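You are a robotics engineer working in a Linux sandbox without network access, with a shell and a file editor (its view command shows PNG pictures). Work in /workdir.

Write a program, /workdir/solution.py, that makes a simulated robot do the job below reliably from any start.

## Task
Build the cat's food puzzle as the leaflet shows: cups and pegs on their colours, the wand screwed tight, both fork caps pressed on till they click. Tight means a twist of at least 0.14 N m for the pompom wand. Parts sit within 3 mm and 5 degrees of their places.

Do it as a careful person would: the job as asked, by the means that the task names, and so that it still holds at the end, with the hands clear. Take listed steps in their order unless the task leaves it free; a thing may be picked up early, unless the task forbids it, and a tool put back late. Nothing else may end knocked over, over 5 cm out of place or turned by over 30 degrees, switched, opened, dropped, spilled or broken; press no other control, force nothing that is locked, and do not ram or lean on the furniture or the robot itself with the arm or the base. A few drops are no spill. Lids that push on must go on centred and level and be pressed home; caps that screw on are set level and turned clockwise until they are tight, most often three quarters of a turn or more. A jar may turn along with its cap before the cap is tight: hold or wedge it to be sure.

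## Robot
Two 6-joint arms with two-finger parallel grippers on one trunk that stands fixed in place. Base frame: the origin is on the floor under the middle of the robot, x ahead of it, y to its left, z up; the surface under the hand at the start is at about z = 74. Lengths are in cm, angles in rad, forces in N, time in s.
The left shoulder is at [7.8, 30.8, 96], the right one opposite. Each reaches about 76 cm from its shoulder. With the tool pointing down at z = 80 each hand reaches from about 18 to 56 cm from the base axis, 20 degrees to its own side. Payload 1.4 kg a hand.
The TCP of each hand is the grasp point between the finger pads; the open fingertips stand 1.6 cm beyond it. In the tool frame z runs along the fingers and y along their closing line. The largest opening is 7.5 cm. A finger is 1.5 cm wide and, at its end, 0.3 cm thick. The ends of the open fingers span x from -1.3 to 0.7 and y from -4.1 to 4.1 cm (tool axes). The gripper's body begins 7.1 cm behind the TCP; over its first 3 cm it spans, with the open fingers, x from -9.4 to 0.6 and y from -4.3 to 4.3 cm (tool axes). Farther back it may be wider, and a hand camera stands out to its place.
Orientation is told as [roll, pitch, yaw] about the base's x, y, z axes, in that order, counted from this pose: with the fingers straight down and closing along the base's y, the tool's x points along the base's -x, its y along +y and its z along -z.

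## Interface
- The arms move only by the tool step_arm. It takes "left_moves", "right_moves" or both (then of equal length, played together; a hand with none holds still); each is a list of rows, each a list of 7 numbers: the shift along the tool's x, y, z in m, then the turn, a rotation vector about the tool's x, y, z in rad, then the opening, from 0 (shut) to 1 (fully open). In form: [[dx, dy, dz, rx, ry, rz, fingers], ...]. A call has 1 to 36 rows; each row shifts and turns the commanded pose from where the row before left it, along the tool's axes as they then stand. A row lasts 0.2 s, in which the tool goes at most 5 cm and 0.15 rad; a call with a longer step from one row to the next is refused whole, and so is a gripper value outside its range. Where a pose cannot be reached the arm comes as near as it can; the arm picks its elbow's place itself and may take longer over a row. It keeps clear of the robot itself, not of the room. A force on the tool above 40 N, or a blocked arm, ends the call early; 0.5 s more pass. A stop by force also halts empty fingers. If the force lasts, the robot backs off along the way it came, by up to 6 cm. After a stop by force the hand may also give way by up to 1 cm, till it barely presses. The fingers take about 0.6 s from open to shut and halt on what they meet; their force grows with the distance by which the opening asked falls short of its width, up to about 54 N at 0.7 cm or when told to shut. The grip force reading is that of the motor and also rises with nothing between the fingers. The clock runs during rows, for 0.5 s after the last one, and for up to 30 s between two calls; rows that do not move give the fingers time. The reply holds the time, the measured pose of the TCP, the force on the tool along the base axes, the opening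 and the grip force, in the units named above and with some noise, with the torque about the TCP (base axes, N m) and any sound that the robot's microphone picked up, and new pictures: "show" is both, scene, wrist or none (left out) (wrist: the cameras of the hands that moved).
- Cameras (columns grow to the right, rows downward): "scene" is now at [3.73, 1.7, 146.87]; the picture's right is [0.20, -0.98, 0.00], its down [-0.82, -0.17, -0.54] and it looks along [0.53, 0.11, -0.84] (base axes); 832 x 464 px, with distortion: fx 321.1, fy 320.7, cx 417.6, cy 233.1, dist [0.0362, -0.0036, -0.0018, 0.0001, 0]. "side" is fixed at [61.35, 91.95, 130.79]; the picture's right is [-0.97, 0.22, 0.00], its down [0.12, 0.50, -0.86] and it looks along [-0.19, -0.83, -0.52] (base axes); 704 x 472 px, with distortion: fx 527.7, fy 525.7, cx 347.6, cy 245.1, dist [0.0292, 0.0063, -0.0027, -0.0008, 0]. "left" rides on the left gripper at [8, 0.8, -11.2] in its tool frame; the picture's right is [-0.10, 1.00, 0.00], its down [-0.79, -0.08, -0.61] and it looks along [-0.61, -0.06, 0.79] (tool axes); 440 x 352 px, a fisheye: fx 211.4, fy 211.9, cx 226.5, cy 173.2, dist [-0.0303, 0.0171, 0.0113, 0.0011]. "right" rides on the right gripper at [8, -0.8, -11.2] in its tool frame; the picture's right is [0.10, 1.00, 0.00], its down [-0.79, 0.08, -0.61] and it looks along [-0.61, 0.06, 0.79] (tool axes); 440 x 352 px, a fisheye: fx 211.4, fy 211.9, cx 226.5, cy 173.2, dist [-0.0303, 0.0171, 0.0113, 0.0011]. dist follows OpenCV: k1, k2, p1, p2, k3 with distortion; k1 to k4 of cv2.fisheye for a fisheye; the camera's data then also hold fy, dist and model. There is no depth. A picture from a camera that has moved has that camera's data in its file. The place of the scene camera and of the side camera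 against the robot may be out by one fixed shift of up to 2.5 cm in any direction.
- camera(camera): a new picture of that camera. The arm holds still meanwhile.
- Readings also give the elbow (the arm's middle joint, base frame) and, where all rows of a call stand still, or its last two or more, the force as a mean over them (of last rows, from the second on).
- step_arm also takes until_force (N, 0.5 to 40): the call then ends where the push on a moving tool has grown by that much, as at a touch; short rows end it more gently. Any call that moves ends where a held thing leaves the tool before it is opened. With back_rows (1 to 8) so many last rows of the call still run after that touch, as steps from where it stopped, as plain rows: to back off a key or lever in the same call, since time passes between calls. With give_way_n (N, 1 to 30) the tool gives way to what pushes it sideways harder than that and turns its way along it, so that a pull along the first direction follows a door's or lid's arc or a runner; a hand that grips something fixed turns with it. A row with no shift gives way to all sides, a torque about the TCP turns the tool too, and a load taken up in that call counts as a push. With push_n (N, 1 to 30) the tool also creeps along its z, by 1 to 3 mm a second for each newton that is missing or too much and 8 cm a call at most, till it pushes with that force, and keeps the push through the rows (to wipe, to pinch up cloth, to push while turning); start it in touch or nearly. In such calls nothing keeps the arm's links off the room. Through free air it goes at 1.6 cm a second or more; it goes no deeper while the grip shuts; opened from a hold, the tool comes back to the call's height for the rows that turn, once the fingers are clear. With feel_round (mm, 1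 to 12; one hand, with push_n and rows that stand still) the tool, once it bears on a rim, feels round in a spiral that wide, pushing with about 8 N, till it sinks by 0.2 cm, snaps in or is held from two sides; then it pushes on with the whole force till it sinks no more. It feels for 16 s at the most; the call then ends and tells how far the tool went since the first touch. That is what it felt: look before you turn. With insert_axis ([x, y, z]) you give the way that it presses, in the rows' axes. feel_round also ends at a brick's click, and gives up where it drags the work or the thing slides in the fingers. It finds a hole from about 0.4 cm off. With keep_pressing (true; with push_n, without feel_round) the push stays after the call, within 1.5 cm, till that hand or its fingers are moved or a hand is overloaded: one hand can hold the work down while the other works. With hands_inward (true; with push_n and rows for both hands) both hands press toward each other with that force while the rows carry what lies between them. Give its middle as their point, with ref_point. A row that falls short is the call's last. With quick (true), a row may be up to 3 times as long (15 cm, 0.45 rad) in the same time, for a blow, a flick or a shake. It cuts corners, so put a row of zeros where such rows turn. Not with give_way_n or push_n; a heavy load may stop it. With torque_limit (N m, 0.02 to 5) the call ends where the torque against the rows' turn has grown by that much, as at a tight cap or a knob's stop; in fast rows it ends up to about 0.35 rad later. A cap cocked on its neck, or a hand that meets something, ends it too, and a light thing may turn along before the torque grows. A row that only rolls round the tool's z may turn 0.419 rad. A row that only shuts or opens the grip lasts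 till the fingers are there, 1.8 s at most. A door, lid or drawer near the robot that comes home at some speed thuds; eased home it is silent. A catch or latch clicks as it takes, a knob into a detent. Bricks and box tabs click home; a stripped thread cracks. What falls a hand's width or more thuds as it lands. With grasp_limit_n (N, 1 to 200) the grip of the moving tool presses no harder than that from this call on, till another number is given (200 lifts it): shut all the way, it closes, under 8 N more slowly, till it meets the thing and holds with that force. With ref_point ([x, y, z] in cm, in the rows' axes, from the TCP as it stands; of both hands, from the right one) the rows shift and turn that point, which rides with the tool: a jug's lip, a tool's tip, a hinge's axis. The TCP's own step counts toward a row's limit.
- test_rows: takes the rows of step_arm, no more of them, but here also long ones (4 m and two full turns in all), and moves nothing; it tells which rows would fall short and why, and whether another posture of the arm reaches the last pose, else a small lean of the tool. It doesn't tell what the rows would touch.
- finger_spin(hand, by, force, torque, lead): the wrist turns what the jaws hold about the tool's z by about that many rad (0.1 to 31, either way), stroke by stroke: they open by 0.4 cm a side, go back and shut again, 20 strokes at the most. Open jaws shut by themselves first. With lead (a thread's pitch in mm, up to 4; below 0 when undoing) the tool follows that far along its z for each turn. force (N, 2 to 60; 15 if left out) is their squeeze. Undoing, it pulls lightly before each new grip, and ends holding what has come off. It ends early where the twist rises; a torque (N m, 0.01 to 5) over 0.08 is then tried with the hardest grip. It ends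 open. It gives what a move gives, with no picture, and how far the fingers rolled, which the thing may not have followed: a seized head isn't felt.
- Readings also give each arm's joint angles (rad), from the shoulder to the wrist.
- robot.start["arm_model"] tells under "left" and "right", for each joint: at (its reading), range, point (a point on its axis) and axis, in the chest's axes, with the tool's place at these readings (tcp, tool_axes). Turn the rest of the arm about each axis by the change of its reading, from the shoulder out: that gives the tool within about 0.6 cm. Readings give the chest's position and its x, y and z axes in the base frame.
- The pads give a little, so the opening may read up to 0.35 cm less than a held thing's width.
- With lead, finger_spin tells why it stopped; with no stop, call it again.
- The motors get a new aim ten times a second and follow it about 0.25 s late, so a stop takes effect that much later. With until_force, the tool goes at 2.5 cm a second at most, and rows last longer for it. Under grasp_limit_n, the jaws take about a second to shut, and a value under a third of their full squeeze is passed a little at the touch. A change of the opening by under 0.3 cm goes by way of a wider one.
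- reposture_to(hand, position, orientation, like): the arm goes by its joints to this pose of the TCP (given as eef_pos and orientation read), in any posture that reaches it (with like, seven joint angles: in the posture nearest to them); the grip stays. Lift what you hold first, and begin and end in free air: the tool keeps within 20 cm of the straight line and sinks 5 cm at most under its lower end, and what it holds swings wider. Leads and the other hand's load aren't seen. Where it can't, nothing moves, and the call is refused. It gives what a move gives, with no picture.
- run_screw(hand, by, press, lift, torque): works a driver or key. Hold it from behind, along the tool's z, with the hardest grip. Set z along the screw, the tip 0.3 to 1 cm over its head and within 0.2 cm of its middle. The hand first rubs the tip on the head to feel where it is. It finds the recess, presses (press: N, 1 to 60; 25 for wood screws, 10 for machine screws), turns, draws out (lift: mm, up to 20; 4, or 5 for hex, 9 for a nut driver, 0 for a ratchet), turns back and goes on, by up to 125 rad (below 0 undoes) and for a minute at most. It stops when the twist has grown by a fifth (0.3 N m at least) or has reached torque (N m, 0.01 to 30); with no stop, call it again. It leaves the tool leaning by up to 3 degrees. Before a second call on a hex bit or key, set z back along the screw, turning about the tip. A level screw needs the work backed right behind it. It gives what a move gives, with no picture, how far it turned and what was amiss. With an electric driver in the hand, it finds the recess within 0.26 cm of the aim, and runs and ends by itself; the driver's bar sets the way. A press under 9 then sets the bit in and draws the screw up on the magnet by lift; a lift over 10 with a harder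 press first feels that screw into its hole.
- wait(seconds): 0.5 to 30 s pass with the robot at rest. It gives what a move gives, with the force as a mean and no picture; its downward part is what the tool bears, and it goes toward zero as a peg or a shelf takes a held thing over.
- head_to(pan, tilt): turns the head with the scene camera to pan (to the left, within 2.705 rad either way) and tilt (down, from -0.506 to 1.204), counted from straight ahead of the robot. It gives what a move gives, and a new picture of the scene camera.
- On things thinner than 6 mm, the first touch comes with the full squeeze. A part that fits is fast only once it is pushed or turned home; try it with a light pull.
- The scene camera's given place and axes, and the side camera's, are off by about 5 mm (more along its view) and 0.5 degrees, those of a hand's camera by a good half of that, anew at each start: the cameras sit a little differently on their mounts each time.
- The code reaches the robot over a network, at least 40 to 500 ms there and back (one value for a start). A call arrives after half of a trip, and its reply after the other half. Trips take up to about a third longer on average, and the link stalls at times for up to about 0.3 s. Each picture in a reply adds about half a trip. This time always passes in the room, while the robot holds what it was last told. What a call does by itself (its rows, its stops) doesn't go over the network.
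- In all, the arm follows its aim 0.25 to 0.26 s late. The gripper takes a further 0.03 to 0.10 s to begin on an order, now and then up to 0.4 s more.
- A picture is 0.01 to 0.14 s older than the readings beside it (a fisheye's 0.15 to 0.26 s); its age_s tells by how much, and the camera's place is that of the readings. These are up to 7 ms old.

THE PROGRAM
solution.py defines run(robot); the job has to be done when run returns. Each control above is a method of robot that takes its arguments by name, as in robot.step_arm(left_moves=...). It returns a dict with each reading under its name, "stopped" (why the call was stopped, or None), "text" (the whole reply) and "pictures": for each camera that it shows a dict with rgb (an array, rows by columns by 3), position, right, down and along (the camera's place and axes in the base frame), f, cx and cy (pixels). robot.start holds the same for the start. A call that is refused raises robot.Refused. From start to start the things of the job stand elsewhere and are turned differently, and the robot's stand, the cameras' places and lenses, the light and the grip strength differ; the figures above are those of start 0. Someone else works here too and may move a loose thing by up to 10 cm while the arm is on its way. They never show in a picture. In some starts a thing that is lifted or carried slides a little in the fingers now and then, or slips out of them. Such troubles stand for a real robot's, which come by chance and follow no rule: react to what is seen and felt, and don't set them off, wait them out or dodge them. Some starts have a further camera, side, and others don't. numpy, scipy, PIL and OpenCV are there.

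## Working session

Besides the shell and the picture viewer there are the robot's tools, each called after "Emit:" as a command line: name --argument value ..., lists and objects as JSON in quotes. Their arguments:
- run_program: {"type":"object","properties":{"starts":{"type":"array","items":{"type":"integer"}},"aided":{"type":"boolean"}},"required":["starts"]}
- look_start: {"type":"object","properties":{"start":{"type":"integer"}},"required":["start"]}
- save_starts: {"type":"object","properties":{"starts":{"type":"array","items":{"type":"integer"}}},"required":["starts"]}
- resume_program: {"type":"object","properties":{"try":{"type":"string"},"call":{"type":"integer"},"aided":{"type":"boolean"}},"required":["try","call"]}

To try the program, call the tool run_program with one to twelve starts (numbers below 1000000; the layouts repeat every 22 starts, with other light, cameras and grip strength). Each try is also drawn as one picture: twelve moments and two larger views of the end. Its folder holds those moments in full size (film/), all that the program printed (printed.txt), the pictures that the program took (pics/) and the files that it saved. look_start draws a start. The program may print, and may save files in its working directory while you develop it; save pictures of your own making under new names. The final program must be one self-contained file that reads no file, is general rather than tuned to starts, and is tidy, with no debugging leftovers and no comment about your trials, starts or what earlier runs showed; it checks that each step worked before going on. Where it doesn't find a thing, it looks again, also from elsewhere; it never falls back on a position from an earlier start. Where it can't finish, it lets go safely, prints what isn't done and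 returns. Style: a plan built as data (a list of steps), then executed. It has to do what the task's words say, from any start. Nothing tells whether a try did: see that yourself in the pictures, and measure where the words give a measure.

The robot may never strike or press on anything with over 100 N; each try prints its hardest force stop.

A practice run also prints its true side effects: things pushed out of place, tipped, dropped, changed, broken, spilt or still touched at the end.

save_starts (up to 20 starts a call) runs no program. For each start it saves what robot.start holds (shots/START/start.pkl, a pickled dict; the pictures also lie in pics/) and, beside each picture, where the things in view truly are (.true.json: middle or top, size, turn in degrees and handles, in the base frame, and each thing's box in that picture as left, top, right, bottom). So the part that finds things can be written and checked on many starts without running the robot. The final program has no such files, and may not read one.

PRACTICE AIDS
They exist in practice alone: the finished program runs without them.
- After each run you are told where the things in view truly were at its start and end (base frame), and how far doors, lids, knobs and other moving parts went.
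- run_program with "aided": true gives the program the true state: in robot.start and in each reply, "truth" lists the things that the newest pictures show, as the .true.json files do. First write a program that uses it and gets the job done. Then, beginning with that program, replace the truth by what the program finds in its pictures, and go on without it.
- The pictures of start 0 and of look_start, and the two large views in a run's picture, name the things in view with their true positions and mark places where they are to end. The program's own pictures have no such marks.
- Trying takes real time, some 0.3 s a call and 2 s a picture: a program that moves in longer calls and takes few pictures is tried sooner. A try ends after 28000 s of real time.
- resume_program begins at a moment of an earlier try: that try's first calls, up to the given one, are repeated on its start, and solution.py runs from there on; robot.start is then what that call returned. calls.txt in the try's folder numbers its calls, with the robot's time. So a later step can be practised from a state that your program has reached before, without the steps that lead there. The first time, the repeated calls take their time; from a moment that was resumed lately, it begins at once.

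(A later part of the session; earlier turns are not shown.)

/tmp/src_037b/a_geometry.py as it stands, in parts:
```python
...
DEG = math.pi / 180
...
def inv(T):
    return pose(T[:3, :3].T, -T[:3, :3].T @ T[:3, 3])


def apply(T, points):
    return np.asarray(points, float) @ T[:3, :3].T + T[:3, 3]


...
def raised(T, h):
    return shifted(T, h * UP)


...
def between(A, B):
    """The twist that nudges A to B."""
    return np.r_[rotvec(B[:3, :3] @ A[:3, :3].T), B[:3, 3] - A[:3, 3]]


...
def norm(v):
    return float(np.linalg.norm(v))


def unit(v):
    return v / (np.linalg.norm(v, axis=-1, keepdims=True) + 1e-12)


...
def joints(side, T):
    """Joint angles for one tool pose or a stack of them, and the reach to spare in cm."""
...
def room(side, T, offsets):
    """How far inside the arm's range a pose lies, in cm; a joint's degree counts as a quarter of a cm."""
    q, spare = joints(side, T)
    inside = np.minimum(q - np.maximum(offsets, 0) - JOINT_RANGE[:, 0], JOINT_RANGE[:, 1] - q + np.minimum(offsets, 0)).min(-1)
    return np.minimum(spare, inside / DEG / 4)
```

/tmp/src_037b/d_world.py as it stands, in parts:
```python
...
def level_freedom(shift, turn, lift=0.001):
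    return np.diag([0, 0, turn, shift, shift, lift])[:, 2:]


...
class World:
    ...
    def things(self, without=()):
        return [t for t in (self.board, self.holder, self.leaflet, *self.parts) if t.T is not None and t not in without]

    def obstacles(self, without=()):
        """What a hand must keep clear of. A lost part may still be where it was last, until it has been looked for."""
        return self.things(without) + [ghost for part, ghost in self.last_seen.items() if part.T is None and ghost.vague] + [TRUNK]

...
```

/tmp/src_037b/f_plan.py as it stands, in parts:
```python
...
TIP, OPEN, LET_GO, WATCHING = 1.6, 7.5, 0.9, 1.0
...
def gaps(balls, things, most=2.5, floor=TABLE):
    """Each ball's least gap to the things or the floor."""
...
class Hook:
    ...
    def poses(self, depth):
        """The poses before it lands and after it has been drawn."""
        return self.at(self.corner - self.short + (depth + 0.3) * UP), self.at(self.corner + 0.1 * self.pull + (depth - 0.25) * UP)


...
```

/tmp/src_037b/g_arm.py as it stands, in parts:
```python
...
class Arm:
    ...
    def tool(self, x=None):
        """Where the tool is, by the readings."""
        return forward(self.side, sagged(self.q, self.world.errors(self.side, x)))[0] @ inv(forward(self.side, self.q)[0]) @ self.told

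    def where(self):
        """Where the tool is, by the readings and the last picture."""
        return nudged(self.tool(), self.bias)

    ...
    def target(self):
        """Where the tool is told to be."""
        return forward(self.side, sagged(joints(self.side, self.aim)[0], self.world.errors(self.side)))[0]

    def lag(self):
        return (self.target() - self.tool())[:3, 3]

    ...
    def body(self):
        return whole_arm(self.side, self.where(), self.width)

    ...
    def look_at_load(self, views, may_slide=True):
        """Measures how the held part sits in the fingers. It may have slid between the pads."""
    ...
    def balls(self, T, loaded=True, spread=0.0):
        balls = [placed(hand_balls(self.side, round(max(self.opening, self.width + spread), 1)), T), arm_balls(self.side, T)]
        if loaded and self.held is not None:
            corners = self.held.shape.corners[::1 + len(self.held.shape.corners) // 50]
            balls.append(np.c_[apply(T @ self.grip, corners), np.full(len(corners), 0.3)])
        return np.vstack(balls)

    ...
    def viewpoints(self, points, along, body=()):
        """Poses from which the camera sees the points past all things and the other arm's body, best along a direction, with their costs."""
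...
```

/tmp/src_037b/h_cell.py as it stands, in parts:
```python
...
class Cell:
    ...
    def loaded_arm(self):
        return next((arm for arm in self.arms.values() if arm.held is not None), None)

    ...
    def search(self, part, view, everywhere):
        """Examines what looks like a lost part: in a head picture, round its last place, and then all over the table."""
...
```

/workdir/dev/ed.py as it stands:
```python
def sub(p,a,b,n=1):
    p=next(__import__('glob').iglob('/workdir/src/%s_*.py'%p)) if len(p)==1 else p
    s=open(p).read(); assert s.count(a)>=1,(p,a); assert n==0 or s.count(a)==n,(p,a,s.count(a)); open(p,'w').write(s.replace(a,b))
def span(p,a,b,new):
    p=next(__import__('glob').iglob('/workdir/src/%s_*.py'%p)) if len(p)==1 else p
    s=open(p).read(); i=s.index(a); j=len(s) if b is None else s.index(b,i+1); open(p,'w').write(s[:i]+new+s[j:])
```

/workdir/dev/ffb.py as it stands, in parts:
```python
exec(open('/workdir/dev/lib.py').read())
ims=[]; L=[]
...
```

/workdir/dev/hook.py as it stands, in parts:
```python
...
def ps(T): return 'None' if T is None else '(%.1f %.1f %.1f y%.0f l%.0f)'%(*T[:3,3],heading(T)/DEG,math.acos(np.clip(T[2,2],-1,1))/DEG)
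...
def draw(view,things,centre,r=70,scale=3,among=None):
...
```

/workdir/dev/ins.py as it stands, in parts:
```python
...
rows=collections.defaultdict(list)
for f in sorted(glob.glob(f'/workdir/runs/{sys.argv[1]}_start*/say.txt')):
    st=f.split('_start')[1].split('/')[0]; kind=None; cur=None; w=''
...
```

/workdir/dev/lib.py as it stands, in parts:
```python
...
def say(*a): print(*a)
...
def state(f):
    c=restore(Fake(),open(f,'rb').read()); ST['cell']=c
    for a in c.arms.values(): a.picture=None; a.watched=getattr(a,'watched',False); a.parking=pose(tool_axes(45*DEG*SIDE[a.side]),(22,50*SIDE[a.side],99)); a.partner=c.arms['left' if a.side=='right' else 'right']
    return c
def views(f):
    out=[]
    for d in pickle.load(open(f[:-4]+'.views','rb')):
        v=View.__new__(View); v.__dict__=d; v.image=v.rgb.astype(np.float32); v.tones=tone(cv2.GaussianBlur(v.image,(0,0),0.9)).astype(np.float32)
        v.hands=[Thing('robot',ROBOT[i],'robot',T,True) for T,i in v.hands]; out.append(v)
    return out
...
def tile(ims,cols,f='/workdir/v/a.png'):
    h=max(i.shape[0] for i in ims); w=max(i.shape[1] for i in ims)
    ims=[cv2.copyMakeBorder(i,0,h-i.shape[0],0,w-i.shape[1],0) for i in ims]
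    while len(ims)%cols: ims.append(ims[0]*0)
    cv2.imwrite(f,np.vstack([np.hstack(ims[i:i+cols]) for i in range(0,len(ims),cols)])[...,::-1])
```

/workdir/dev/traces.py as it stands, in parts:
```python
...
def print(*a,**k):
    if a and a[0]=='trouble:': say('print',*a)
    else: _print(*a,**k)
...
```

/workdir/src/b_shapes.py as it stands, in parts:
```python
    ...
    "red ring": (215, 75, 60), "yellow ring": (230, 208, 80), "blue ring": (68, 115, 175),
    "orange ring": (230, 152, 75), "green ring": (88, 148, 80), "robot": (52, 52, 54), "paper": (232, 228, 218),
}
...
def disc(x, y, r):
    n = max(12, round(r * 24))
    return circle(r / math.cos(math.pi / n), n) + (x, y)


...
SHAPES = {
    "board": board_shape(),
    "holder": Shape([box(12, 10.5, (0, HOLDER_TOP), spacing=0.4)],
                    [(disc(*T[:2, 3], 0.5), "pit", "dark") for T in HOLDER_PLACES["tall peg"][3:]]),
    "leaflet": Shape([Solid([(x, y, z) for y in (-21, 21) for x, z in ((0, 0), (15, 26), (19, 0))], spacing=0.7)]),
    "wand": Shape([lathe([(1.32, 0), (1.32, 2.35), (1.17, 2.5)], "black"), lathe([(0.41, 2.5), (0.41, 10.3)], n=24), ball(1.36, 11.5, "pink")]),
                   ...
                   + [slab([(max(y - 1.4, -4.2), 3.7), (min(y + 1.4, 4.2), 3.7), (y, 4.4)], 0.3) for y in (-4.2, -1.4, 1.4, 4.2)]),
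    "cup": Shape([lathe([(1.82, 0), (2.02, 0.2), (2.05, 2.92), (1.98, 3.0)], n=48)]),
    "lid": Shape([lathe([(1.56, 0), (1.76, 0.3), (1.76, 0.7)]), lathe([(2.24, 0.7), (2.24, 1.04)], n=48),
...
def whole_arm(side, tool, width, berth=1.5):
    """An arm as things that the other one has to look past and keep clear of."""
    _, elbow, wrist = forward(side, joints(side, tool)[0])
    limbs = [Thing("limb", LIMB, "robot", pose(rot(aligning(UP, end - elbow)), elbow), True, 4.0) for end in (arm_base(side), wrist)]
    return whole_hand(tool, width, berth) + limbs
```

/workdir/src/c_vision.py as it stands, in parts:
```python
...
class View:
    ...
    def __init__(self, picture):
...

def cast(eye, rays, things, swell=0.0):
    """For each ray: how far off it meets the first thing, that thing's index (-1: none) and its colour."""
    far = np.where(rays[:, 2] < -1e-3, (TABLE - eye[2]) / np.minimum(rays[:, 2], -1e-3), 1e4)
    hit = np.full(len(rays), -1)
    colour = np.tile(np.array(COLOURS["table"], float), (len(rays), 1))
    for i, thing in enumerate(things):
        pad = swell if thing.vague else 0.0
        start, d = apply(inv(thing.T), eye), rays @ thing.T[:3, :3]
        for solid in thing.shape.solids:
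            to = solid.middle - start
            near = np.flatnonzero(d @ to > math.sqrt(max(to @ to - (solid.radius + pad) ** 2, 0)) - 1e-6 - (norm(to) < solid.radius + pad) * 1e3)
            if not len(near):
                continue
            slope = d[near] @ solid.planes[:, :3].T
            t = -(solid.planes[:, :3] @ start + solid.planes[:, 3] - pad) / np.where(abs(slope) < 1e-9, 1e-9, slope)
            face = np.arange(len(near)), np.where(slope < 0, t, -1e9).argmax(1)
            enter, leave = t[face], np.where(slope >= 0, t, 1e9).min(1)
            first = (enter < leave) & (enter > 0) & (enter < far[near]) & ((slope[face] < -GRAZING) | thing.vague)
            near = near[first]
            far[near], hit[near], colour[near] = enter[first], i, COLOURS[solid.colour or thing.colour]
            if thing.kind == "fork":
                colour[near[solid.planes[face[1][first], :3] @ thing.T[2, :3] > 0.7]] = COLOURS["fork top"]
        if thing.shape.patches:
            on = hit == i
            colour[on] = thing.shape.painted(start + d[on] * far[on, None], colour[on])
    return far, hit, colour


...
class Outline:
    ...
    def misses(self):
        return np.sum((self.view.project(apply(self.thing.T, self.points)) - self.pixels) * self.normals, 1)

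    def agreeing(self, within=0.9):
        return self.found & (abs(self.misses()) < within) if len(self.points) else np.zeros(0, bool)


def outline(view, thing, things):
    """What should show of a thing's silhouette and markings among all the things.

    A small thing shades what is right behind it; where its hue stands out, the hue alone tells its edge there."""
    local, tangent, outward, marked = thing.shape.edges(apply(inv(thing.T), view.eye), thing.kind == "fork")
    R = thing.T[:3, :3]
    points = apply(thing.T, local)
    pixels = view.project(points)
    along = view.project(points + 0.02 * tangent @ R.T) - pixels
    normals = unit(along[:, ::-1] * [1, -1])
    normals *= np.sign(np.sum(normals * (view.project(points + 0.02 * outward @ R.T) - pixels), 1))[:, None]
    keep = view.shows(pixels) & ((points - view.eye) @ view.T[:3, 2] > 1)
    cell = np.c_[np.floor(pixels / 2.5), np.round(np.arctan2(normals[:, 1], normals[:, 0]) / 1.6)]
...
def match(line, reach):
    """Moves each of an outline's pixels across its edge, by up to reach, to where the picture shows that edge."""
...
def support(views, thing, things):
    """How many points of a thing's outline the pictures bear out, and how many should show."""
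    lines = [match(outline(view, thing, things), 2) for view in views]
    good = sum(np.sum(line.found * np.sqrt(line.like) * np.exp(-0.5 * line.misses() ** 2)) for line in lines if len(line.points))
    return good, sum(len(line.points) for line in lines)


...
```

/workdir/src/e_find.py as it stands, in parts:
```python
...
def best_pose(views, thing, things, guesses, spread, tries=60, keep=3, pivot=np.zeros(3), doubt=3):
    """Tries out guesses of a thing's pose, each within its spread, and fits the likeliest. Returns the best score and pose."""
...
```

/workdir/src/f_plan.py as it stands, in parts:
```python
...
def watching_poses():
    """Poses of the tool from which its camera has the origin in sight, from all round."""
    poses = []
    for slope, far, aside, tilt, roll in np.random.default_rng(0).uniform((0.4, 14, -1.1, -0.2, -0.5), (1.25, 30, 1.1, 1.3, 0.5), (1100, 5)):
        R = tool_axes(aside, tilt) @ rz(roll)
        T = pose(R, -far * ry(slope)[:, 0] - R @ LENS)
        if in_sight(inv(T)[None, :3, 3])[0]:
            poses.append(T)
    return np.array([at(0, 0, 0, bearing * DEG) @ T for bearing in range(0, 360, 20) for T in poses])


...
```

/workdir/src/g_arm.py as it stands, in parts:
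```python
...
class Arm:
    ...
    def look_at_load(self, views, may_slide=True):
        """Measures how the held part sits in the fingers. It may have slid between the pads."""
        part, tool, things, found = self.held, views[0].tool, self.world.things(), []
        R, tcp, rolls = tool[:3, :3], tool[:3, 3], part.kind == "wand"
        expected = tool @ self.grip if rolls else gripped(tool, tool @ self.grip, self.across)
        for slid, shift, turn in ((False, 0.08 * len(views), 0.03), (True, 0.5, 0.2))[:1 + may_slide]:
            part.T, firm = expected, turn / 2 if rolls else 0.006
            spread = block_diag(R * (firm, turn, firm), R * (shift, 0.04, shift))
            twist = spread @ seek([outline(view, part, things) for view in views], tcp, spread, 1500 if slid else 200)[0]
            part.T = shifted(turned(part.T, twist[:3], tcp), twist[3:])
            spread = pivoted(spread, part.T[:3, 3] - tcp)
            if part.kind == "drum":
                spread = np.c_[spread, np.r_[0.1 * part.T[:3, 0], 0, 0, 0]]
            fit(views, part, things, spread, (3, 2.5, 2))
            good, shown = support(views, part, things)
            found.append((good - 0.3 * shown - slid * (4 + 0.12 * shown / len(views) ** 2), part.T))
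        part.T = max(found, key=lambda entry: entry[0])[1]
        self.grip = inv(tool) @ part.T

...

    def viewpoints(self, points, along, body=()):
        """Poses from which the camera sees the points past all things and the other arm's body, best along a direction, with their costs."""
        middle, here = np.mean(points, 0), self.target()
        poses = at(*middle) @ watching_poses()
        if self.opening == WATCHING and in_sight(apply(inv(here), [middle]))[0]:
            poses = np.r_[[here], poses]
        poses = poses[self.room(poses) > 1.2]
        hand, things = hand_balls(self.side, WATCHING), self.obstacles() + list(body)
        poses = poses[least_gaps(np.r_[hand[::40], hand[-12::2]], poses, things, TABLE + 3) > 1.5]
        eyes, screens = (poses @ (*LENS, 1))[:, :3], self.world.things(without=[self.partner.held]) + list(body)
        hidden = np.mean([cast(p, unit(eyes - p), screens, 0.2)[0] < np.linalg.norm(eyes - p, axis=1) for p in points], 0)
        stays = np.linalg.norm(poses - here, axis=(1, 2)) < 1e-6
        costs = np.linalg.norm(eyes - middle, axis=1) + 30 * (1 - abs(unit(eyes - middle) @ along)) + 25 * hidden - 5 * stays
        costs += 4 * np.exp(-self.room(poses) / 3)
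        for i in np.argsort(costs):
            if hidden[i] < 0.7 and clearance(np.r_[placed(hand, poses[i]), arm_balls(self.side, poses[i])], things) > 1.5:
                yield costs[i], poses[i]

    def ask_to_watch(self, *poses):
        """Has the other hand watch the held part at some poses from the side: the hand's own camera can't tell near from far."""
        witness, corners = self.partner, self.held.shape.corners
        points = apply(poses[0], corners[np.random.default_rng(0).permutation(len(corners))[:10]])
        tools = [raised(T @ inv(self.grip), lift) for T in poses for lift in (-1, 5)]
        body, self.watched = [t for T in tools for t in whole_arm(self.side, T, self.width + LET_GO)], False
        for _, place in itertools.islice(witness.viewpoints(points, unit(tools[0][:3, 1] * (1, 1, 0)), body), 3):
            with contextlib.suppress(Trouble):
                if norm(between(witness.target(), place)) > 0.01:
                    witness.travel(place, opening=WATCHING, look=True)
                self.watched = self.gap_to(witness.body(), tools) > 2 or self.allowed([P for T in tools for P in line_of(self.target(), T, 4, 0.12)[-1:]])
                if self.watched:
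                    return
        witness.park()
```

```bash
cd /workdir && cat > /tmp/e.py <<'E'
exec(open('/workdir/dev/ed.py').read())
sub('b','''"robot": (52, 52, 54), "paper": (232, 228, 218),''','''"robot": (52, 52, 54), "paper": (232, 228, 218), "hollow": (0, 0, 0),''')
sub('b','''(1.98, 3.0)], n=48)]),''','''(1.98, 3.0)], n=48)], [(disc(0, 0, 1.83), "hollow", "black")]),''')
sub('f','uniform((0.4, 14, -1.1, -0.2, -0.5), (1.25, 30, 1.1, 1.3, 0.5), (1100, 5))','uniform((0.3, 14, -1.1, -0.2, -0.6), (1.25, 40, 1.1, 1.5, 0.6), (2200, 5))')
sub('g','''    def viewpoints(self, points, along, body=()):
        """Poses from which the camera sees the points past all things and the other arm's body, best along a direction, with their costs."""''',
'''    def viewpoints(self, points, along, body=(), later=()):
        """Poses from which the camera sees the points past all things and the other arm's body, best along a direction, with their costs.

        They also leave room for that body where it will be later."""''')
sub('g','self.obstacles() + list(body)\n','self.obstacles() + [*body, *later]\n')
sub('g','''        body, self.watched = [t for T in tools for t in whole_arm(self.side, T, self.width + LET_GO)], False
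        for _, place in itertools.islice(witness.viewpoints(points, unit(tools[0][:3, 1] * (1, 1, 0)), body), 3):''',
'''        body, self.watched = whole_arm(self.side, poses[0] @ inv(self.grip), self.width), False
        later = [t for T in tools for t in whole_arm(self.side, T, self.width + LET_GO)]
        for _, place in itertools.islice(witness.viewpoints(points, unit(tools[0][:3, 1] * (1, 1, 0)), body, later), 5):''')
E
python3 /tmp/e.py; cat > /tmp/a.py <<'E'
exec(open('/workdir/dev/lib.py').read())
import re
fs=[f for f in sorted(glob.glob('runs/037_start*/o/*spot_cup.jpg'))]
for r in (1.72,1.76,1.8,1.84,1.88):
    SHAPES['cup'].__init__(SHAPES['cup'].solids,[(disc(0,0,r),'hollow','black')]); tot=[]
    for f in fs[::3]:
        g=f.replace('/o/','/lk/')[:-13]+'.pkl'; c=state(g); v=views(g)[0]
        p=min((p for p in c.world.parts if p.kind=='cup' and p.T is not None),key=lambda p:norm((p.middle-apply(v.tool,(0,0,3)))[:2]))
        s,T=best_pose([v],p,c.world.things(),[p.T],level_freedom(.7,0,.15),400); p.T=T
        l=match(outline(v,p,c.world.things()),2); m=abs(l.points[:,2]-3)<1e-6; m&=np.hypot(*l.points[:,:2].T)<1.93
        tot.append((s,m.sum(),l.agreeing()[m].sum(),np.median(l.misses()[m&l.found]),T[2,3]))
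    print(r,np.mean(tot,0))
E
python3 /tmp/a.py
```

```text
1.72 [ 0.72 34.12 17.88 -0.64 73.99]
1.76 [ 0.77 32.12 26.31 -0.17 74.04]
1.8 [ 0.78 28.56 25.44  0.35 74.07]
1.84 [ 0.74 24.56 12.94  0.86 74.05]
1.88 [ 0.69 20.38  3.19  1.22 74.03]
```

```bash
cd /workdir && sed -i 's/disc(0, 0, 1.83)/disc(0, 0, 1.78)/' src/b_shapes.py && cat > dev/lal.py <<'E'
exec(open('/workdir/dev/lib.py').read())
import re
# lal.py RUN kind [half]  : re-run look_at_load on saved views, compare with the log
run,kinds=sys.argv[1],sys.argv[2].split(','); ims=[]
for kind in kinds:
  rows=[]
  for f in sorted(glob.glob('/workdir/runs/%s_start*/o/*load_%s.jpg'%(run,kind))):
    d=f.split('/o/')[0]; n=int(f.split('/o/')[1][:4]); g='%s/lk/%04d.pkl'%(d,n)
    m=re.search(r'\n *%d .*= look_at_load (.*) moved \[(.*)\]d \[(.*)\]mm'%n,open(d+'/say.txt').read())
    old=np.array([float(x) for x in (m[2]+' '+m[3]).split()]); so=np.array([[float(x) for x in s.split('/')] for s in m[1].split()]).sum(0)
    c=state(g); vs=views(g); a=c.loaded_arm(); g0=a.grip
    a.look_at_load(vs); t=between(vs[0].tool@g0,vs[0].tool@a.grip); new=np.r_[t[:3]/DEG,t[3:]*10]; sn=support(vs,a.held,c.world.things())
    rows.append((so[0]/so[1],sn[0]/sn[1],norm(old[3:]),norm(new[3:]),norm((old-new)[3:]),norm((old-new)[:3])))
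    if norm((old-new)[3:])>2.5 or norm((old-new)[:3])>4:
        print(kind,d[-2:],n,len(vs),'old %.0f/%d'%tuple(so),old,'new %.0f/%d'%sn,new.round(1))
        im=np.hstack([draw(v,[a.held],a.held.middle,55,3,c.world.things()) for v in vs]); cv2.putText(im,'%s:%d'%(d[-2:],n),(3,14),0,.5,(255,255,0)); ims.append(im)
  print(kind,len(rows),'support old/new, moved old/new, diff mm, deg',np.mean(rows,0),np.median(rows,0))
if ims: tile(ims[:15],3,'/workdir/v/%s.png'%kinds[0])
E
(python3 dev/lal.py 037 cup,lid,cap,drum > /tmp/o1 2>&1 &  python3 dev/lal.py 037 fork,wand,short_peg,fence > /tmp/o2 2>&1; wait); cat /tmp/o1 /tmp/o2
```

```text
cup 70 720 1 old 28/44 [ 2.3  1.7  0.1 -1.9  1.4 -0.5] new 49/71 [-0.9 -0.6 -0.1  1.  -0.5 -0.2]
cup 70 752 1 old 27/39 [-1.6 -1.5  0.2  1.7 -1.4  0.2] new 42/68 [-5.  -4.3  0.   2.4 -1.8  0.4]
cup 70 755 1 old 17/39 [ 1.9  2.4 -0.4 -2.6  0.8 -0.2] new 44/72 [-3.7 -2.5 -0.1  0.5 -1.  -0.2]
cup 70 790 2 old 43/85 [-1.4 -0.3 -0.  -0.4 -0.8  0.1] new 57/106 [ 2.4  0.9 -0.1 -0.5  0.4 -0.1]
cup 70 805 2 old 18/26 [ 1.2  0.7 -0.1 -0.4 -0.2  4. ] new 35/63 [-2.7 -0.5 -0.2  0.3 -1.1  3.3]
cup 82 535 1 old 22/44 [ 3.7  3.   0.1 -3.1  4.9  5.7] new 37/67 [-0.7 -0.3  0.1  0.1 -0.7 -0.2]
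cup 82 573 1 old 27/45 [ 1.1  1.3 -0.4 -2.1  0.5 -1.1] new 46/67 [-1.6 -0.8 -0.1  0.3 -0.7 -0.4]
cup 82 606 2 old 43/83 [-1.9  2.7 -0.1 -6.  -3.  -4.4] new 80/126 [-4.7  9.9 -0.1 -8.7 -3.3 -7.6]
cup 82 616 2 old 42/84 [-1.9  1.9 -0.4 -1.1 -0.7 -4.5] new 82/118 [-1.9  2.  -0.3 -1.2 -0.9  0.4]
cup 82 628 2 old 32/48 [ 18.6 -18.    1.    6.2   5.6   6.5] new 45/71 [ 1.8 -1.6  0.5  2.   1.3  3.4]
cup 82 638 1 old 9/36 [-0.2 -0.8 -0.3 -1.6 -0.2  0.8] new 66/85 [ 7.4 20.7 -0.2 -7.3  2.4  7.7]
cup 83 477 1 old 16/40 [ 1.4  1.5 -0.1 -1.   0.9  1.1] new 40/67 [ 4.1  2.8  0.1 -2.7  3.6 -0. ]
cup 83 493 1 old 17/42 [ 1.2  0.2  0.3 -0.6  0.6  0.4] new 39/69 [ 3.1  2.3  0.1 -2.7  3.3 -0.2]
cup 83 503 1 old 16/40 [ 0.9  0.5 -0.2 -0.7  0.7  0.9] new 35/68 [ 2.8  1.9  0.1 -2.3  3.5 -0.3]
cup 117 support old/new, moved old/new, diff mm, deg [0.64 0.67 2.13 2.03 1.07 1.84] [0.67 0.67 1.39 1.22 0.6  1.2 ]
lid 67 support old/new, moved old/new, diff mm, deg [0.72 0.71 1.62 1.63 0.11 0.29] [0.73 0.72 1.4  1.43 0.06 0.07]
cap 79 support old/new, moved old/new, diff mm, deg [0.84 0.81 1.23 1.29 0.16 0.26] [0.86 0.84 0.87 0.89 0.06 0.06]
drum 35 support old/new, moved old/new, diff mm, deg [0.65 0.66 1.48 1.47 0.11 0.15] [0.65 0.65 0.87 0.85 0.06 0.06]
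fork 66 191 2 old 99/120 [ 1.8 -0.1 -0.2  0.1  4.9 -6.5] new 84/159 [-3.9  0.2  0.2 -0.1  1.8 -1.7]
fork 66 215 2 old 72/105 [-0.5  0.2 -0.2  0.1  0.1  2. ] new 93/151 [ 5.7  1.  -0.3 -0.1  0.7  3. ]
fork 69 230 2 old 104/149 [-1.5 -0.4  0.   0.6 -2.1 -1. ] new 109/169 [ 0.2  0.  -0.  -0.1  0.1  0.3]
fork 70 160 2 old 101/124 [-0.6 -4.4  0.2  2.7 -0.3 -1.8] new 104/147 [-0.3 -0.9  0.2 -0.1 -0.1  0.3]
fork 70 195 2 old 81/103 [-0.3 -0.9  0.1  0.8 -0.4 -6.1] new 68/121 [ 1.   3.8 -0.1 -1.4  0.2 -2.2]
fork 82 172 2 old 41/82 [-0.8 -3.  -0.1  3.  -0.9 -2.1] new 34/105 [ 0.4  0.9 -0.4 -0.5  0.2 -1.9]
fork 85 178 2 old 85/105 [ 0.1  3.3  0.  -1.1  0.2 -3.7] new 85/124 [-0.1 -0.2  0.5  0.6 -0.  -0.8]
fork 68 support old/new, moved old/new, diff mm, deg [0.75 0.66 2.09 1.88 0.8  1.04] [0.77 0.7  1.73 1.59 0.3  0.49]
wand 42 support old/new, moved old/new, diff mm, deg [0.83 0.77 1.37 1.43 0.18 0.25] [0.84 0.77 0.45 0.59 0.12 0.21]
short_peg 79 300 1 old 6/19 [ 1.   0.2 -0.2 -0.1  0.9 -0.9] new 0/6 [ 6.9  2.2  0.2 -1.4  4.6  0.2]
short_peg 81 362 1 old 3/12 [-2.5 -1.9  0.   1.4 -1.5  0.5] new 1/6 [ 4.6  2.2 -0.  -1.4  4.4 -0.6]
short_peg 81 368 1 old 3/12 [ 2.1  1.  -0.5 -0.6  1.  -0.5] new 0/9 [ 6.6  4.2 -0.4 -2.9  4.7 -0.7]
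short_peg 81 396 1 old 4/15 [-0.3  0.8  0.2 -0.2 -0.2  0.2] new 4/8 [ 1.9 -0.5  0.2  0.9  2.9  1.1]
short_peg 60 support old/new, moved old/new, diff mm, deg [0.72 0.68 2.   2.2  0.46 0.68] [0.78 0.75 1.27 1.4  0.06 0.06]
fence 81 508 2 old 70/114 [-0.4 -0.  -0.2  0.4 -0.4 -2.9] new 72/110 [-0.9 -0.2 -0.1  0.1 -0.4  0.4]
fence 84 support old/new, moved old/new, diff mm, deg [0.76 0.76 1.92 1.87 0.22 0.21] [0.79 0.78 1.45 1.46 0.07 0.07]
```

View /workdir/v/fork.png

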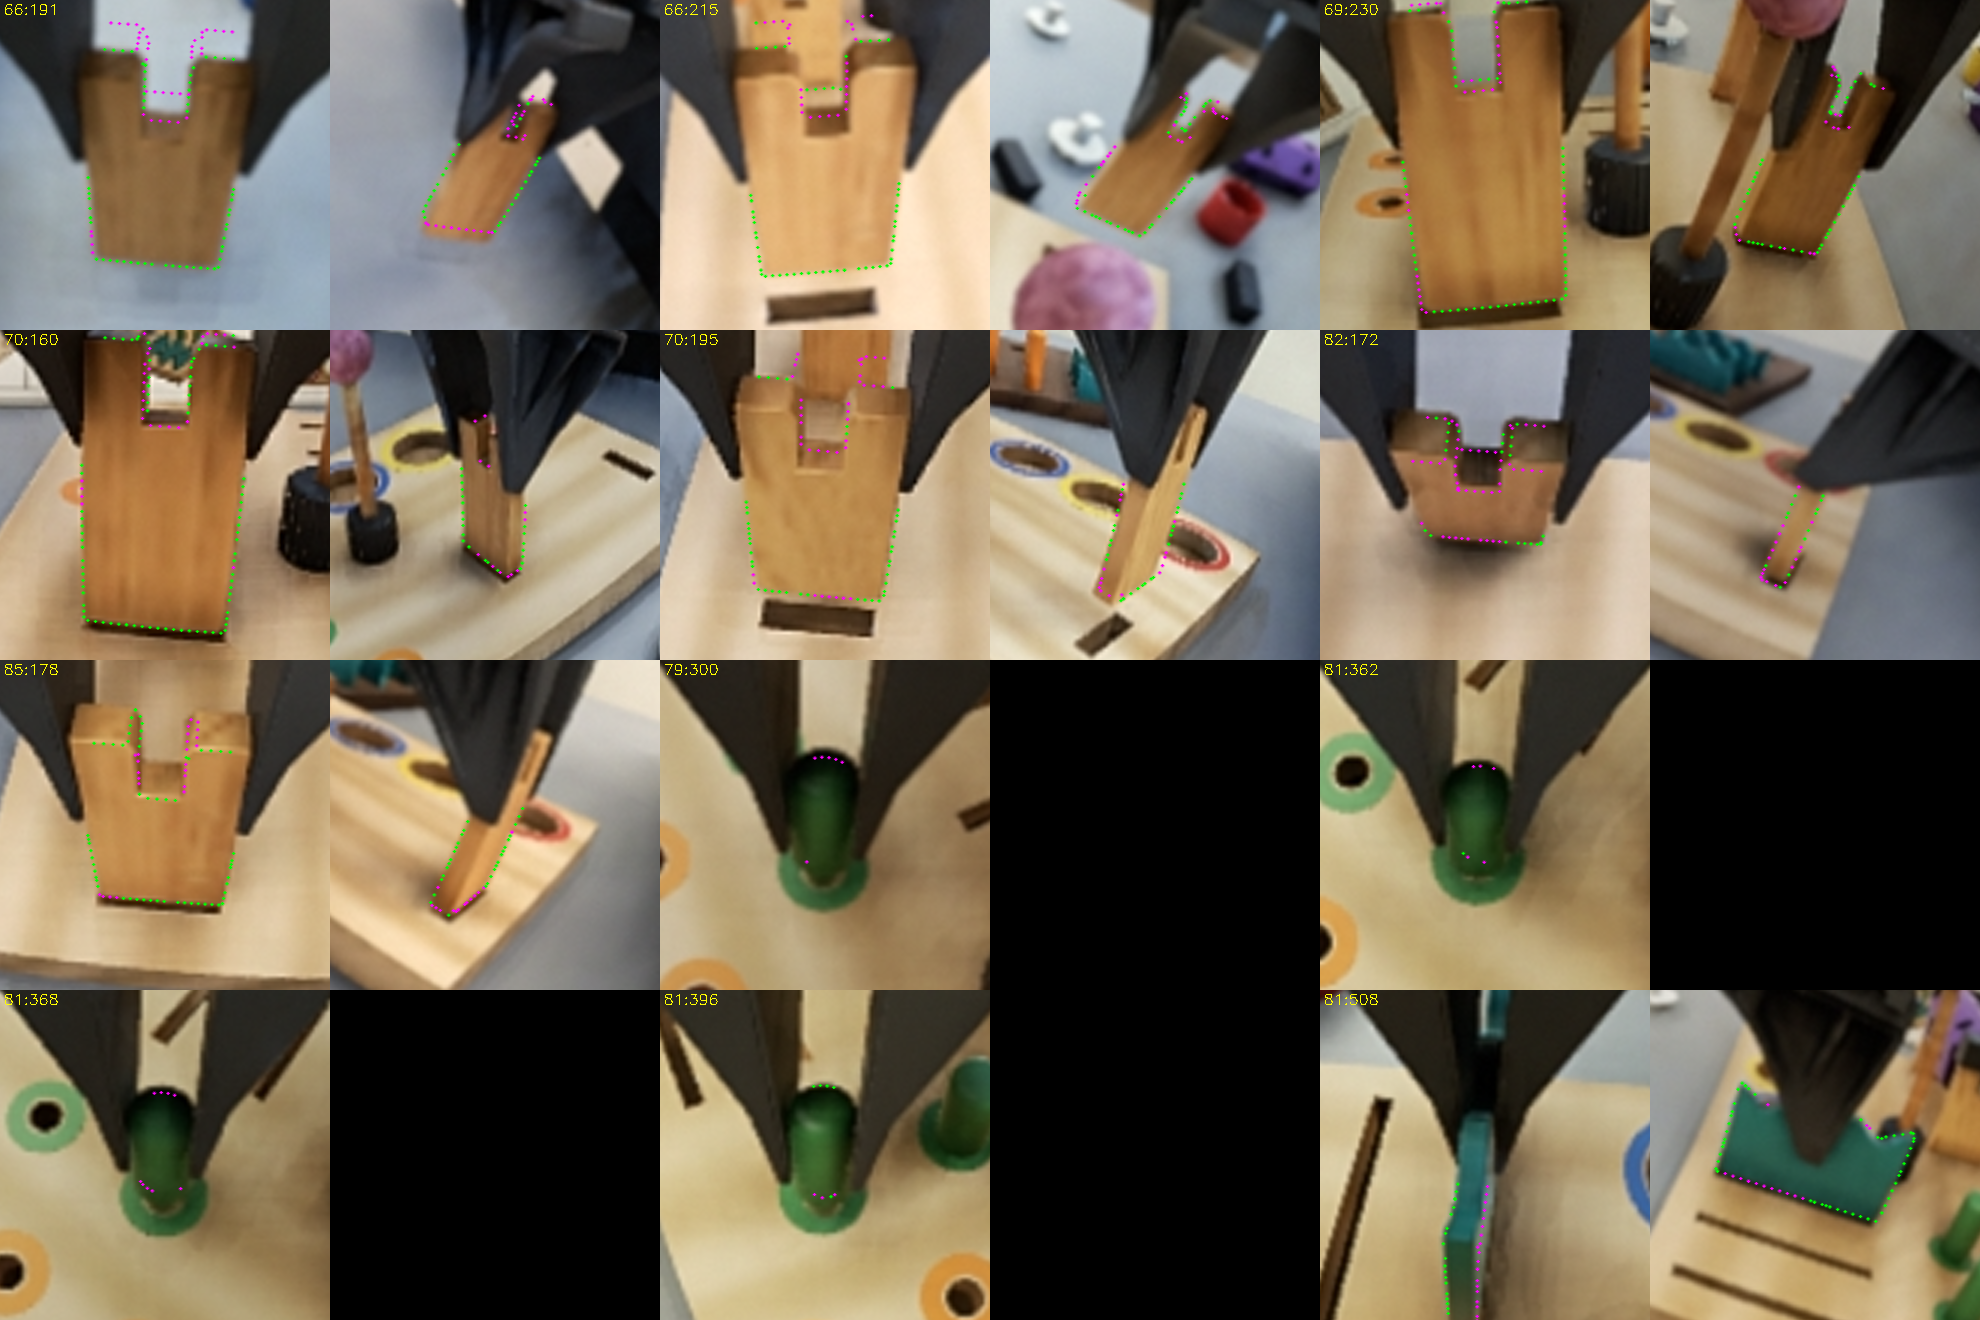

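```bash
cd /workdir && cat > /tmp/e.py <<'E'
exec(open('/workdir/dev/ed.py').read())
sub('c','''            if thing.kind == "fork":
''','''            if lying_fork(thing):
''')
sub('c','''def cast(eye, rays''','''def lying_fork(thing):
    """Whether this is a fork that lies: its lit face then looks like the board, and its shaded sides tell where it is."""
    return thing.kind == "fork" and abs(thing.T[2, 2]) < 0.7


def cast(eye, rays''')
sub('c','view.eye), thing.kind == "fork")','view.eye), lying_fork(thing))')
sub('g','''            found.append((good - 0.3 * shown - slid * (4 + 0.12 * shown / len(views) ** 2), part.T))
''','''            if not slid or good > 10:
                found.append((good - 0.3 * shown - slid * (4 + 0.12 * shown / len(views) ** 2), part.T))
''')
E
python3 /tmp/e.py; (python3 dev/lal.py 037 fork > /tmp/o1 2>&1 &  python3 dev/lal.py 037 tall_peg > /tmp/o2 2>&1; wait); cat /tmp/o1 /tmp/o2
cat > /tmp/a.py <<'E'
exec(open('/workdir/dev/lib.py').read())
import re
out={}
for f in sorted(glob.glob('/workdir/runs/037_start*/o/*left_*.jpg'))+sorted(glob.glob('/workdir/runs/037_start*/o/*spot_*.jpg')):
    d=f.split('/o/')[0]; n=int(f.split('/o/')[1][:4]); g='%s/lk/%04d.pkl'%(d,n); tag=f.split('/o/')[1][5:9]; kind=f.split('/o/')[1][10:-4].replace('_',' ')
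    m=re.search(r'\n *%d .*= (?:still_there \w+|spot) (\S+)'%n,open(d+'/say.txt').read())
    if not m or not os.path.exists(g[:-4]+'.views') or hash(f)%2: continue
    c=state(g); vs=views(g); w=c.world
    ps_=[p for p in w.parts if p.kind==kind and p.T is not None]
    if not ps_: continue
    p=min(ps_,key=lambda p:norm((p.middle-apply(vs[0].tool,(0,0,3)))[:2]))
    s,T=best_pose(vs,p,w.things(),[p.T],np.diag([.04,.04,.04,.2,.2,.2]) if tag=='left' else level_freedom(.7,.12,.15),300)
    out.setdefault((tag,kind),[]).append((float(m[1]),s))
for k,v in sorted(out.items()): v=np.array(v); print(k,len(v),'mean',v.mean(0),'min',v.min(0))
E
python3 /tmp/a.py
```

```text
fork 82 172 2 old 41/82 [-0.8 -3.  -0.1  3.  -0.9 -2.1] new 38/75 [ 0.   0.   0.1  0.1 -0.   0. ]
fork 68 support old/new, moved old/new, diff mm, deg [0.75 0.76 2.09 2.01 0.27 0.34] [0.77 0.77 1.73 1.65 0.06 0.07]
tall_peg 84 436 2 old 24/64 [-1.7  0.7  0.  -0.5 -1.4 -0.6] new 36/59 [ -1.3   0.1  -0.1  -0.1  -1.6 -11.3]
tall_peg 85 support old/new, moved old/new, diff mm, deg [0.87 0.88 0.95 1.06 0.25 0.2 ] [0.89 0.9  0.58 0.63 0.06 0.07]
('left', 'cap') 24 mean [0.72 0.74] min [0.39 0.4 ]
('left', 'cup') 36 mean [0.65 0.54] min [0.39 0.  ]
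('left', 'drum') 3 mean [0.68 0.69] min [0.65 0.6 ]
('left', 'fence') 31 mean [0.7  0.68] min [0.46 0.  ]
('left', 'fork') 24 mean [0.72 0.73] min [0.56 0.61]
('left', 'lid') 25 mean [0.75 0.78] min [0.46 0.61]
('left', 'short peg') 19 mean [0.68 0.62] min [0.39 0.48]
('left', 'tall peg') 27 mean [0.84 0.82] min [0.58 0.  ]
('left', 'wand') 7 mean [0.78 0.73] min [0.75 0.67]
('spot', 'cap') 13 mean [0.9  0.91] min [0.76 0.75]
('spot', 'cup') 25 mean [0.79 0.78] min [0.63 0.61]
('spot', 'drum') 6 mean [0.67 0.66] min [0.62 0.61]
('spot', 'fence') 24 mean [0.62 0.63] min [0.45 0.51]
('spot', 'fork') 20 mean [0.7  0.77] min [0.44 0.37]
('spot', 'lid') 16 mean [0.9 0.9] min [0.81 0.84]
('spot', 'short peg') 19 mean [0.8  0.79] min [0.35 0.52]
('spot', 'tall peg') 17 mean [0.85 0.87] min [0.61 0.79]
('spot', 'wand') 5 mean [0.7  0.74] min [0.67 0.71]
```

```bash
cd /workdir && cat > /tmp/a.py <<'E'
exec(open('/workdir/dev/lib.py').read())
import re
ims=[]; sc=[]
for f in sorted(glob.glob('/workdir/runs/037_start*/o/*left_cup.jpg')):
    d=f.split('/o/')[0]; n=int(f.split('/o/')[1][:4]); g='%s/lk/%04d.pkl'%(d,n)
    m=re.search(r'\n *%d .*= (?:still_there \w+|spot) (\S+)'%n,open(d+'/say.txt').read())
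    c=state(g); vs=views(g); w=c.world
    if any(p.kind=='lid' and p.fitted for p in w.parts): continue
    ps_=[p for p in w.parts if p.kind=='cup' and p.T is not None]
    p=min(ps_,key=lambda p:norm((p.middle-apply(vs[0].tool,(0,0,3)))[:2]))
    s,T=best_pose(vs,p,w.things(),[p.T],np.diag([.03]*3+[.12]*3),300); sc.append((float(m[1]),s))
    if s<.52: print(d[-2:],n,m[1],'%.2f'%s); ims.append(np.hstack([draw(v,[p],p.middle,45,3,w.things()) for v in vs]))
print(np.mean(sc,0),np.min(sc,0)); tile(ims[:8],2)
E
python3 /tmp/a.py
```

```text
66 608 0.55 0.50
79 697 0.47 0.44
[0.68 0.7 ] [0.47 0.44]
```

```bash
cd /workdir && W=200 ./lf 037_start86 316 348 'find_stand|^ +[a-z]' | head -40; cat > /tmp/a.py <<'E'
exec(open('/workdir/dev/lib.py').read())
for f,dz in (('runs/037_start84/lk/0493.pkl',-2.5),('runs/037_start86/lk/0340.pkl',0)):
    c=state(f); a=c.loaded_arm(); w=c.world
    T=raised(a.where(),dz); B=a.balls(T,False); print(a.side,ps(T),a.q,joints(a.side,T),a.room(T),'lag',a.lag(),a.force,a.adrift)
    for t in a.obstacles()+a.partner.body():
        g=gaps(B,[t],3,0)
        if g.min()<1.5: print('  ',t.kind,t.colour,'%.2f'%g.min(),apply(inv(T),B[g.argmin(),:3]).round(1), ps(t.T))
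E
python3 /tmp/a.py
```

```text
 317 = look r good 462 bias [-0.0 0.0 -0.1]d [0.5 -0.8 -0.1]mm
 317 = look l good 248 bias [-0.1 0.0 -0.2]d [-0.2 -1.7 0.0]mm
 317 = still_there True 0.92 off [0.1 0.3 0.5]d [-0.5 -0.5 -0.6]mm
 317 = next_carry black cap at (47.7 37.1 74.0 y173 l0) left g6 t37 w4.2 -> board(-2.6 5.0 7.8 y0 l0) 
 317 pick cap
 318 = look l good 250 bias [-0.1 -0.0 0.1]d [-0.2 0.5 0.1]mm
 318 = spot 0.90 moved [0.0 0.0 1.1]d [1.8 1.8 -1.0]mm
 320 = reach_in miss [0.1 0.3 -0.2]d [0.2 -0.3 0.1]mm
 321 = look l good 91 bias [-0.2 0.4 0.8]d [-4.4 8.2 0.6]mm
 323 mv lag [0.05 -1.86 -0.64] F [0.0 0.4 2.5] Tq [0.02 0.07 0.0] w 4.1 53.1 
 324 picked lag [-0.01 -1.8 1.8 ] F [0.1 0.9 -0.2] Tq [-0.01 -0.02 0.0] w 4.1 53.0 
 324 clip_on tilt 37 view 0.96 -0.06 room 3.4 gap 0.2
 324 hook_in pull [-1. 1.]
 327 = ask_to_watch far 25 along 0.53 cpu 0.4
 327 = look r good 253 bias [0.0 0.0 -0.0]d [-0.1 -0.0 -0.1]mm
 328 = look l good 425 bias [0.0 -0.0 0.0]d [0.1 0.2 0.3]mm
 328 = look_at_load 35/46 10/10 moved [-0.1 -0.3 0.1]d [-1.3 6.1 3.0]mm
 334 = look r good 251 bias [0.0 0.0 -0.0]d [0.0 -0.2 -0.0]mm
 335 = look l good 362 bias [0.1 -0.2 0.3]d [1.7 2.3 1.1]mm
 335 = look_at_load 44/46 13/14 moved [-1.4 0.1 -0.5]d [-0.0 0.1 0.2]mm
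 335 set_down tilt 36 view -0.96 0.06 room 5.9 gap 0.2
 339 = look r good 243 bias [0.0 0.0 -0.0]d [0.1 -0.3 -0.1]mm
 340 = look l good 207 bias [0.0 0.1 0.2]d [0.2 0.7 -0.7]mm
 340 = look_at_load 41/46 0/0 moved [-0.2 -0.5 0.3]d [-0.0 0.1 0.0]mm
 340 recover !!!! Trouble: the cap can't be brought over its place
 340 print trouble: the cap can't be brought over its place
 341 set_down tilt 35 view -0.95 0.06 room 6.1 gap 0.2
 345 = look r good 238 bias [0.0 0.0 -0.0]d [0.1 -0.3 -0.0]mm
 346 = look l good 218 bias [-0.0 0.1 0.1]d [0.1 0.5 -0.7]mm
 346 = look_at_load 39/46 0/0 moved [-0.2 -0.2 -0.1]d [-0.1 -0.0 -0.0]mm
 347 = hover [0.2 0.1 0.1]d [0.7 -0.4 2.8]mm
 348 bear [0.0 -0.4 -0.2]d [1.7 -0.1 -0.1]mm lag [-1.01 1.69 -1.83] F [-0.4 0.0 -0.1] Tq [-0.01 -0.03 0.0] w 4.07 52.3 
right (46.6 20.9 81.4 y-121 l138) [ 0.84  1.26  0.52  0.68  1.42 -0.21] (array([ 0.87,  1.26,  0.62,  0.53,  1.44, -0.12]), np.float64(0.9275182713898502)) 0.9275182713898502 lag [-0.04  0.07  0.1 ] [ 0.13  0.01 -0.2 ] False
   tall peg orange 1.26 [ 0.3 -1.9 -3. ] (46.7 16.7 75.2 y-60 l0)
left (31.9 14.7 79.0 y151 l147) [ 0.5   0.14  2.62 -0.18  1.54  0.01] (array([ 0.52,  0.15,  2.61, -0.2 ,  1.55,  0.01]), np.float64(32.12564259947469)) 6.133676281623229 lag [ 1.61  0.09 -0.42] [0.08 0.21 0.18] False
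   trunk robot 0.66 [  9.8   0.1 -12.3] (0.0 0.0 0.0 y0 l0)
```

```bash
cd /workdir && cat > /tmp/a.py <<'E'
exec(open('/workdir/dev/lib.py').read())
rows=[]
for f in sorted(glob.glob('runs/037_start*/lk/*.pkl')):
    c=state(f)
    for a in c.arms.values():
        qa,sp=joints(a.side,a.aim)
        if sp<1.6: rows.append((sp,a.q[2],qa[2],norm((a.aim-a.told)[:3,3]),(a.aim-a.told)[2,3],a.room(a.target()),f[14:16]+':'+f[-8:-4]+a.side[0]))
seen=set()
for r in sorted(rows):
    k=(round(r[0],2),r[-1][:2])
    if k in seen: continue
    seen.add(k); print('spare(aim) %.2f elbow read %.2f aim %.2f lag %.2f dz %.2f room %.2f %s'%r)
E
python3 /tmp/a.py | head -60; grep -a -h "out of reach" runs/037_start*/say.txt | cut -c1-260 | head
```

```text
spare(aim) 0.28 elbow read 0.39 aim 0.45 lag 0.24 dz 0.19 room 0.33 87:0140r
spare(aim) 0.29 elbow read 0.45 aim 0.45 lag 0.22 dz 0.09 room 0.33 77:0273r
spare(aim) 0.37 elbow read 0.44 aim 0.48 lag 0.39 dz -0.05 room 0.45 82:0124r
spare(aim) 0.37 elbow read 0.48 aim 0.48 lag 0.16 dz 0.08 room 0.38 84:0363l
spare(aim) 0.40 elbow read 0.49 aim 0.49 lag 0.07 dz 0.02 room 0.40 84:0722r
spare(aim) 0.40 elbow read 0.55 aim 0.49 lag 0.18 dz -0.12 room 0.46 77:0261r
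spare(aim) 0.43 elbow read 0.46 aim 0.50 lag 0.20 dz 0.19 room 0.40 84:0112r
spare(aim) 0.49 elbow read 0.48 aim 0.52 lag 1.21 dz -1.09 room 0.50 84:0349r
spare(aim) 0.55 elbow read 0.52 aim 0.53 lag 0.13 dz 0.10 room 0.57 84:0493r
spare(aim) 0.57 elbow read 0.55 aim 0.54 lag 0.15 dz -0.14 room 0.57 84:0717r
spare(aim) 0.63 elbow read 0.58 aim 0.55 lag 0.32 dz 0.29 room 0.70 77:0257r
spare(aim) 0.65 elbow read 0.55 aim 0.56 lag 0.39 dz 0.11 room 0.59 86:0174r
spare(aim) 0.66 elbow read 0.60 aim 0.56 lag 0.36 dz -0.04 room 0.75 66:0135r
spare(aim) 0.74 elbow read 0.61 aim 0.58 lag 2.20 dz -1.90 room 0.82 77:0252r
spare(aim) 0.76 elbow read 0.57 aim 0.58 lag 0.09 dz 0.01 room 0.83 77:0236r
spare(aim) 0.79 elbow read 0.57 aim 0.59 lag 0.20 dz -0.17 room 0.87 77:0239r
spare(aim) 0.80 elbow read 0.59 aim 0.59 lag 0.16 dz -0.16 room 0.80 84:0684r
spare(aim) 0.82 elbow read 0.59 aim 0.60 lag 0.28 dz -0.26 room 0.81 84:0687r
spare(aim) 0.99 elbow read 0.60 aim 0.63 lag 0.42 dz -0.26 room 1.11 66:0360r
spare(aim) 1.26 elbow read 0.69 aim 0.68 lag 0.38 dz -0.37 room 1.24 70:0226l
spare(aim) 1.30 elbow read 0.76 aim 0.69 lag 0.37 dz 0.18 room 1.23 77:0523l
spare(aim) 1.32 elbow read 0.71 aim 0.69 lag 0.49 dz -0.06 room 1.29 86:0353r
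spare(aim) 1.38 elbow read 0.74 aim 0.70 lag 0.28 dz 0.10 room 1.36 84:0717l
spare(aim) 1.40 elbow read 0.78 aim 0.71 lag 0.60 dz 0.41 room 1.31 77:0334l
spare(aim) 1.51 elbow read 0.73 aim 0.73 lag 0.23 dz 0.19 room 1.54 79:0108l
spare(aim) 1.53 elbow read 0.74 aim 0.73 lag 0.11 dz -0.06 room 1.54 84:0351r
 269  722s        ~ step_arm right hand out of reach, approached as far as the arm can: row 6 (row 6: the arm would meet the other arm; short by 0.7 cm and 0.035 rad)
 271  724s        ~ step_arm right hand out of reach, approached as far as the arm can: row 1 (row 1: the arm would meet the other arm; short by 1.9 cm and 0.035 rad)
 258  652s        ~ step_arm right hand out of reach, approached as far as the arm can: row 26 (row 26: the arm would meet the other arm; short by 1.0 cm and 0.017 rad)
  44  164s     ~ step_arm right hand out of reach, approached as far as the arm can: row 1 (row 1: the arm can't take that pose from this posture; short by 0.0 cm and 0.07 rad)
```

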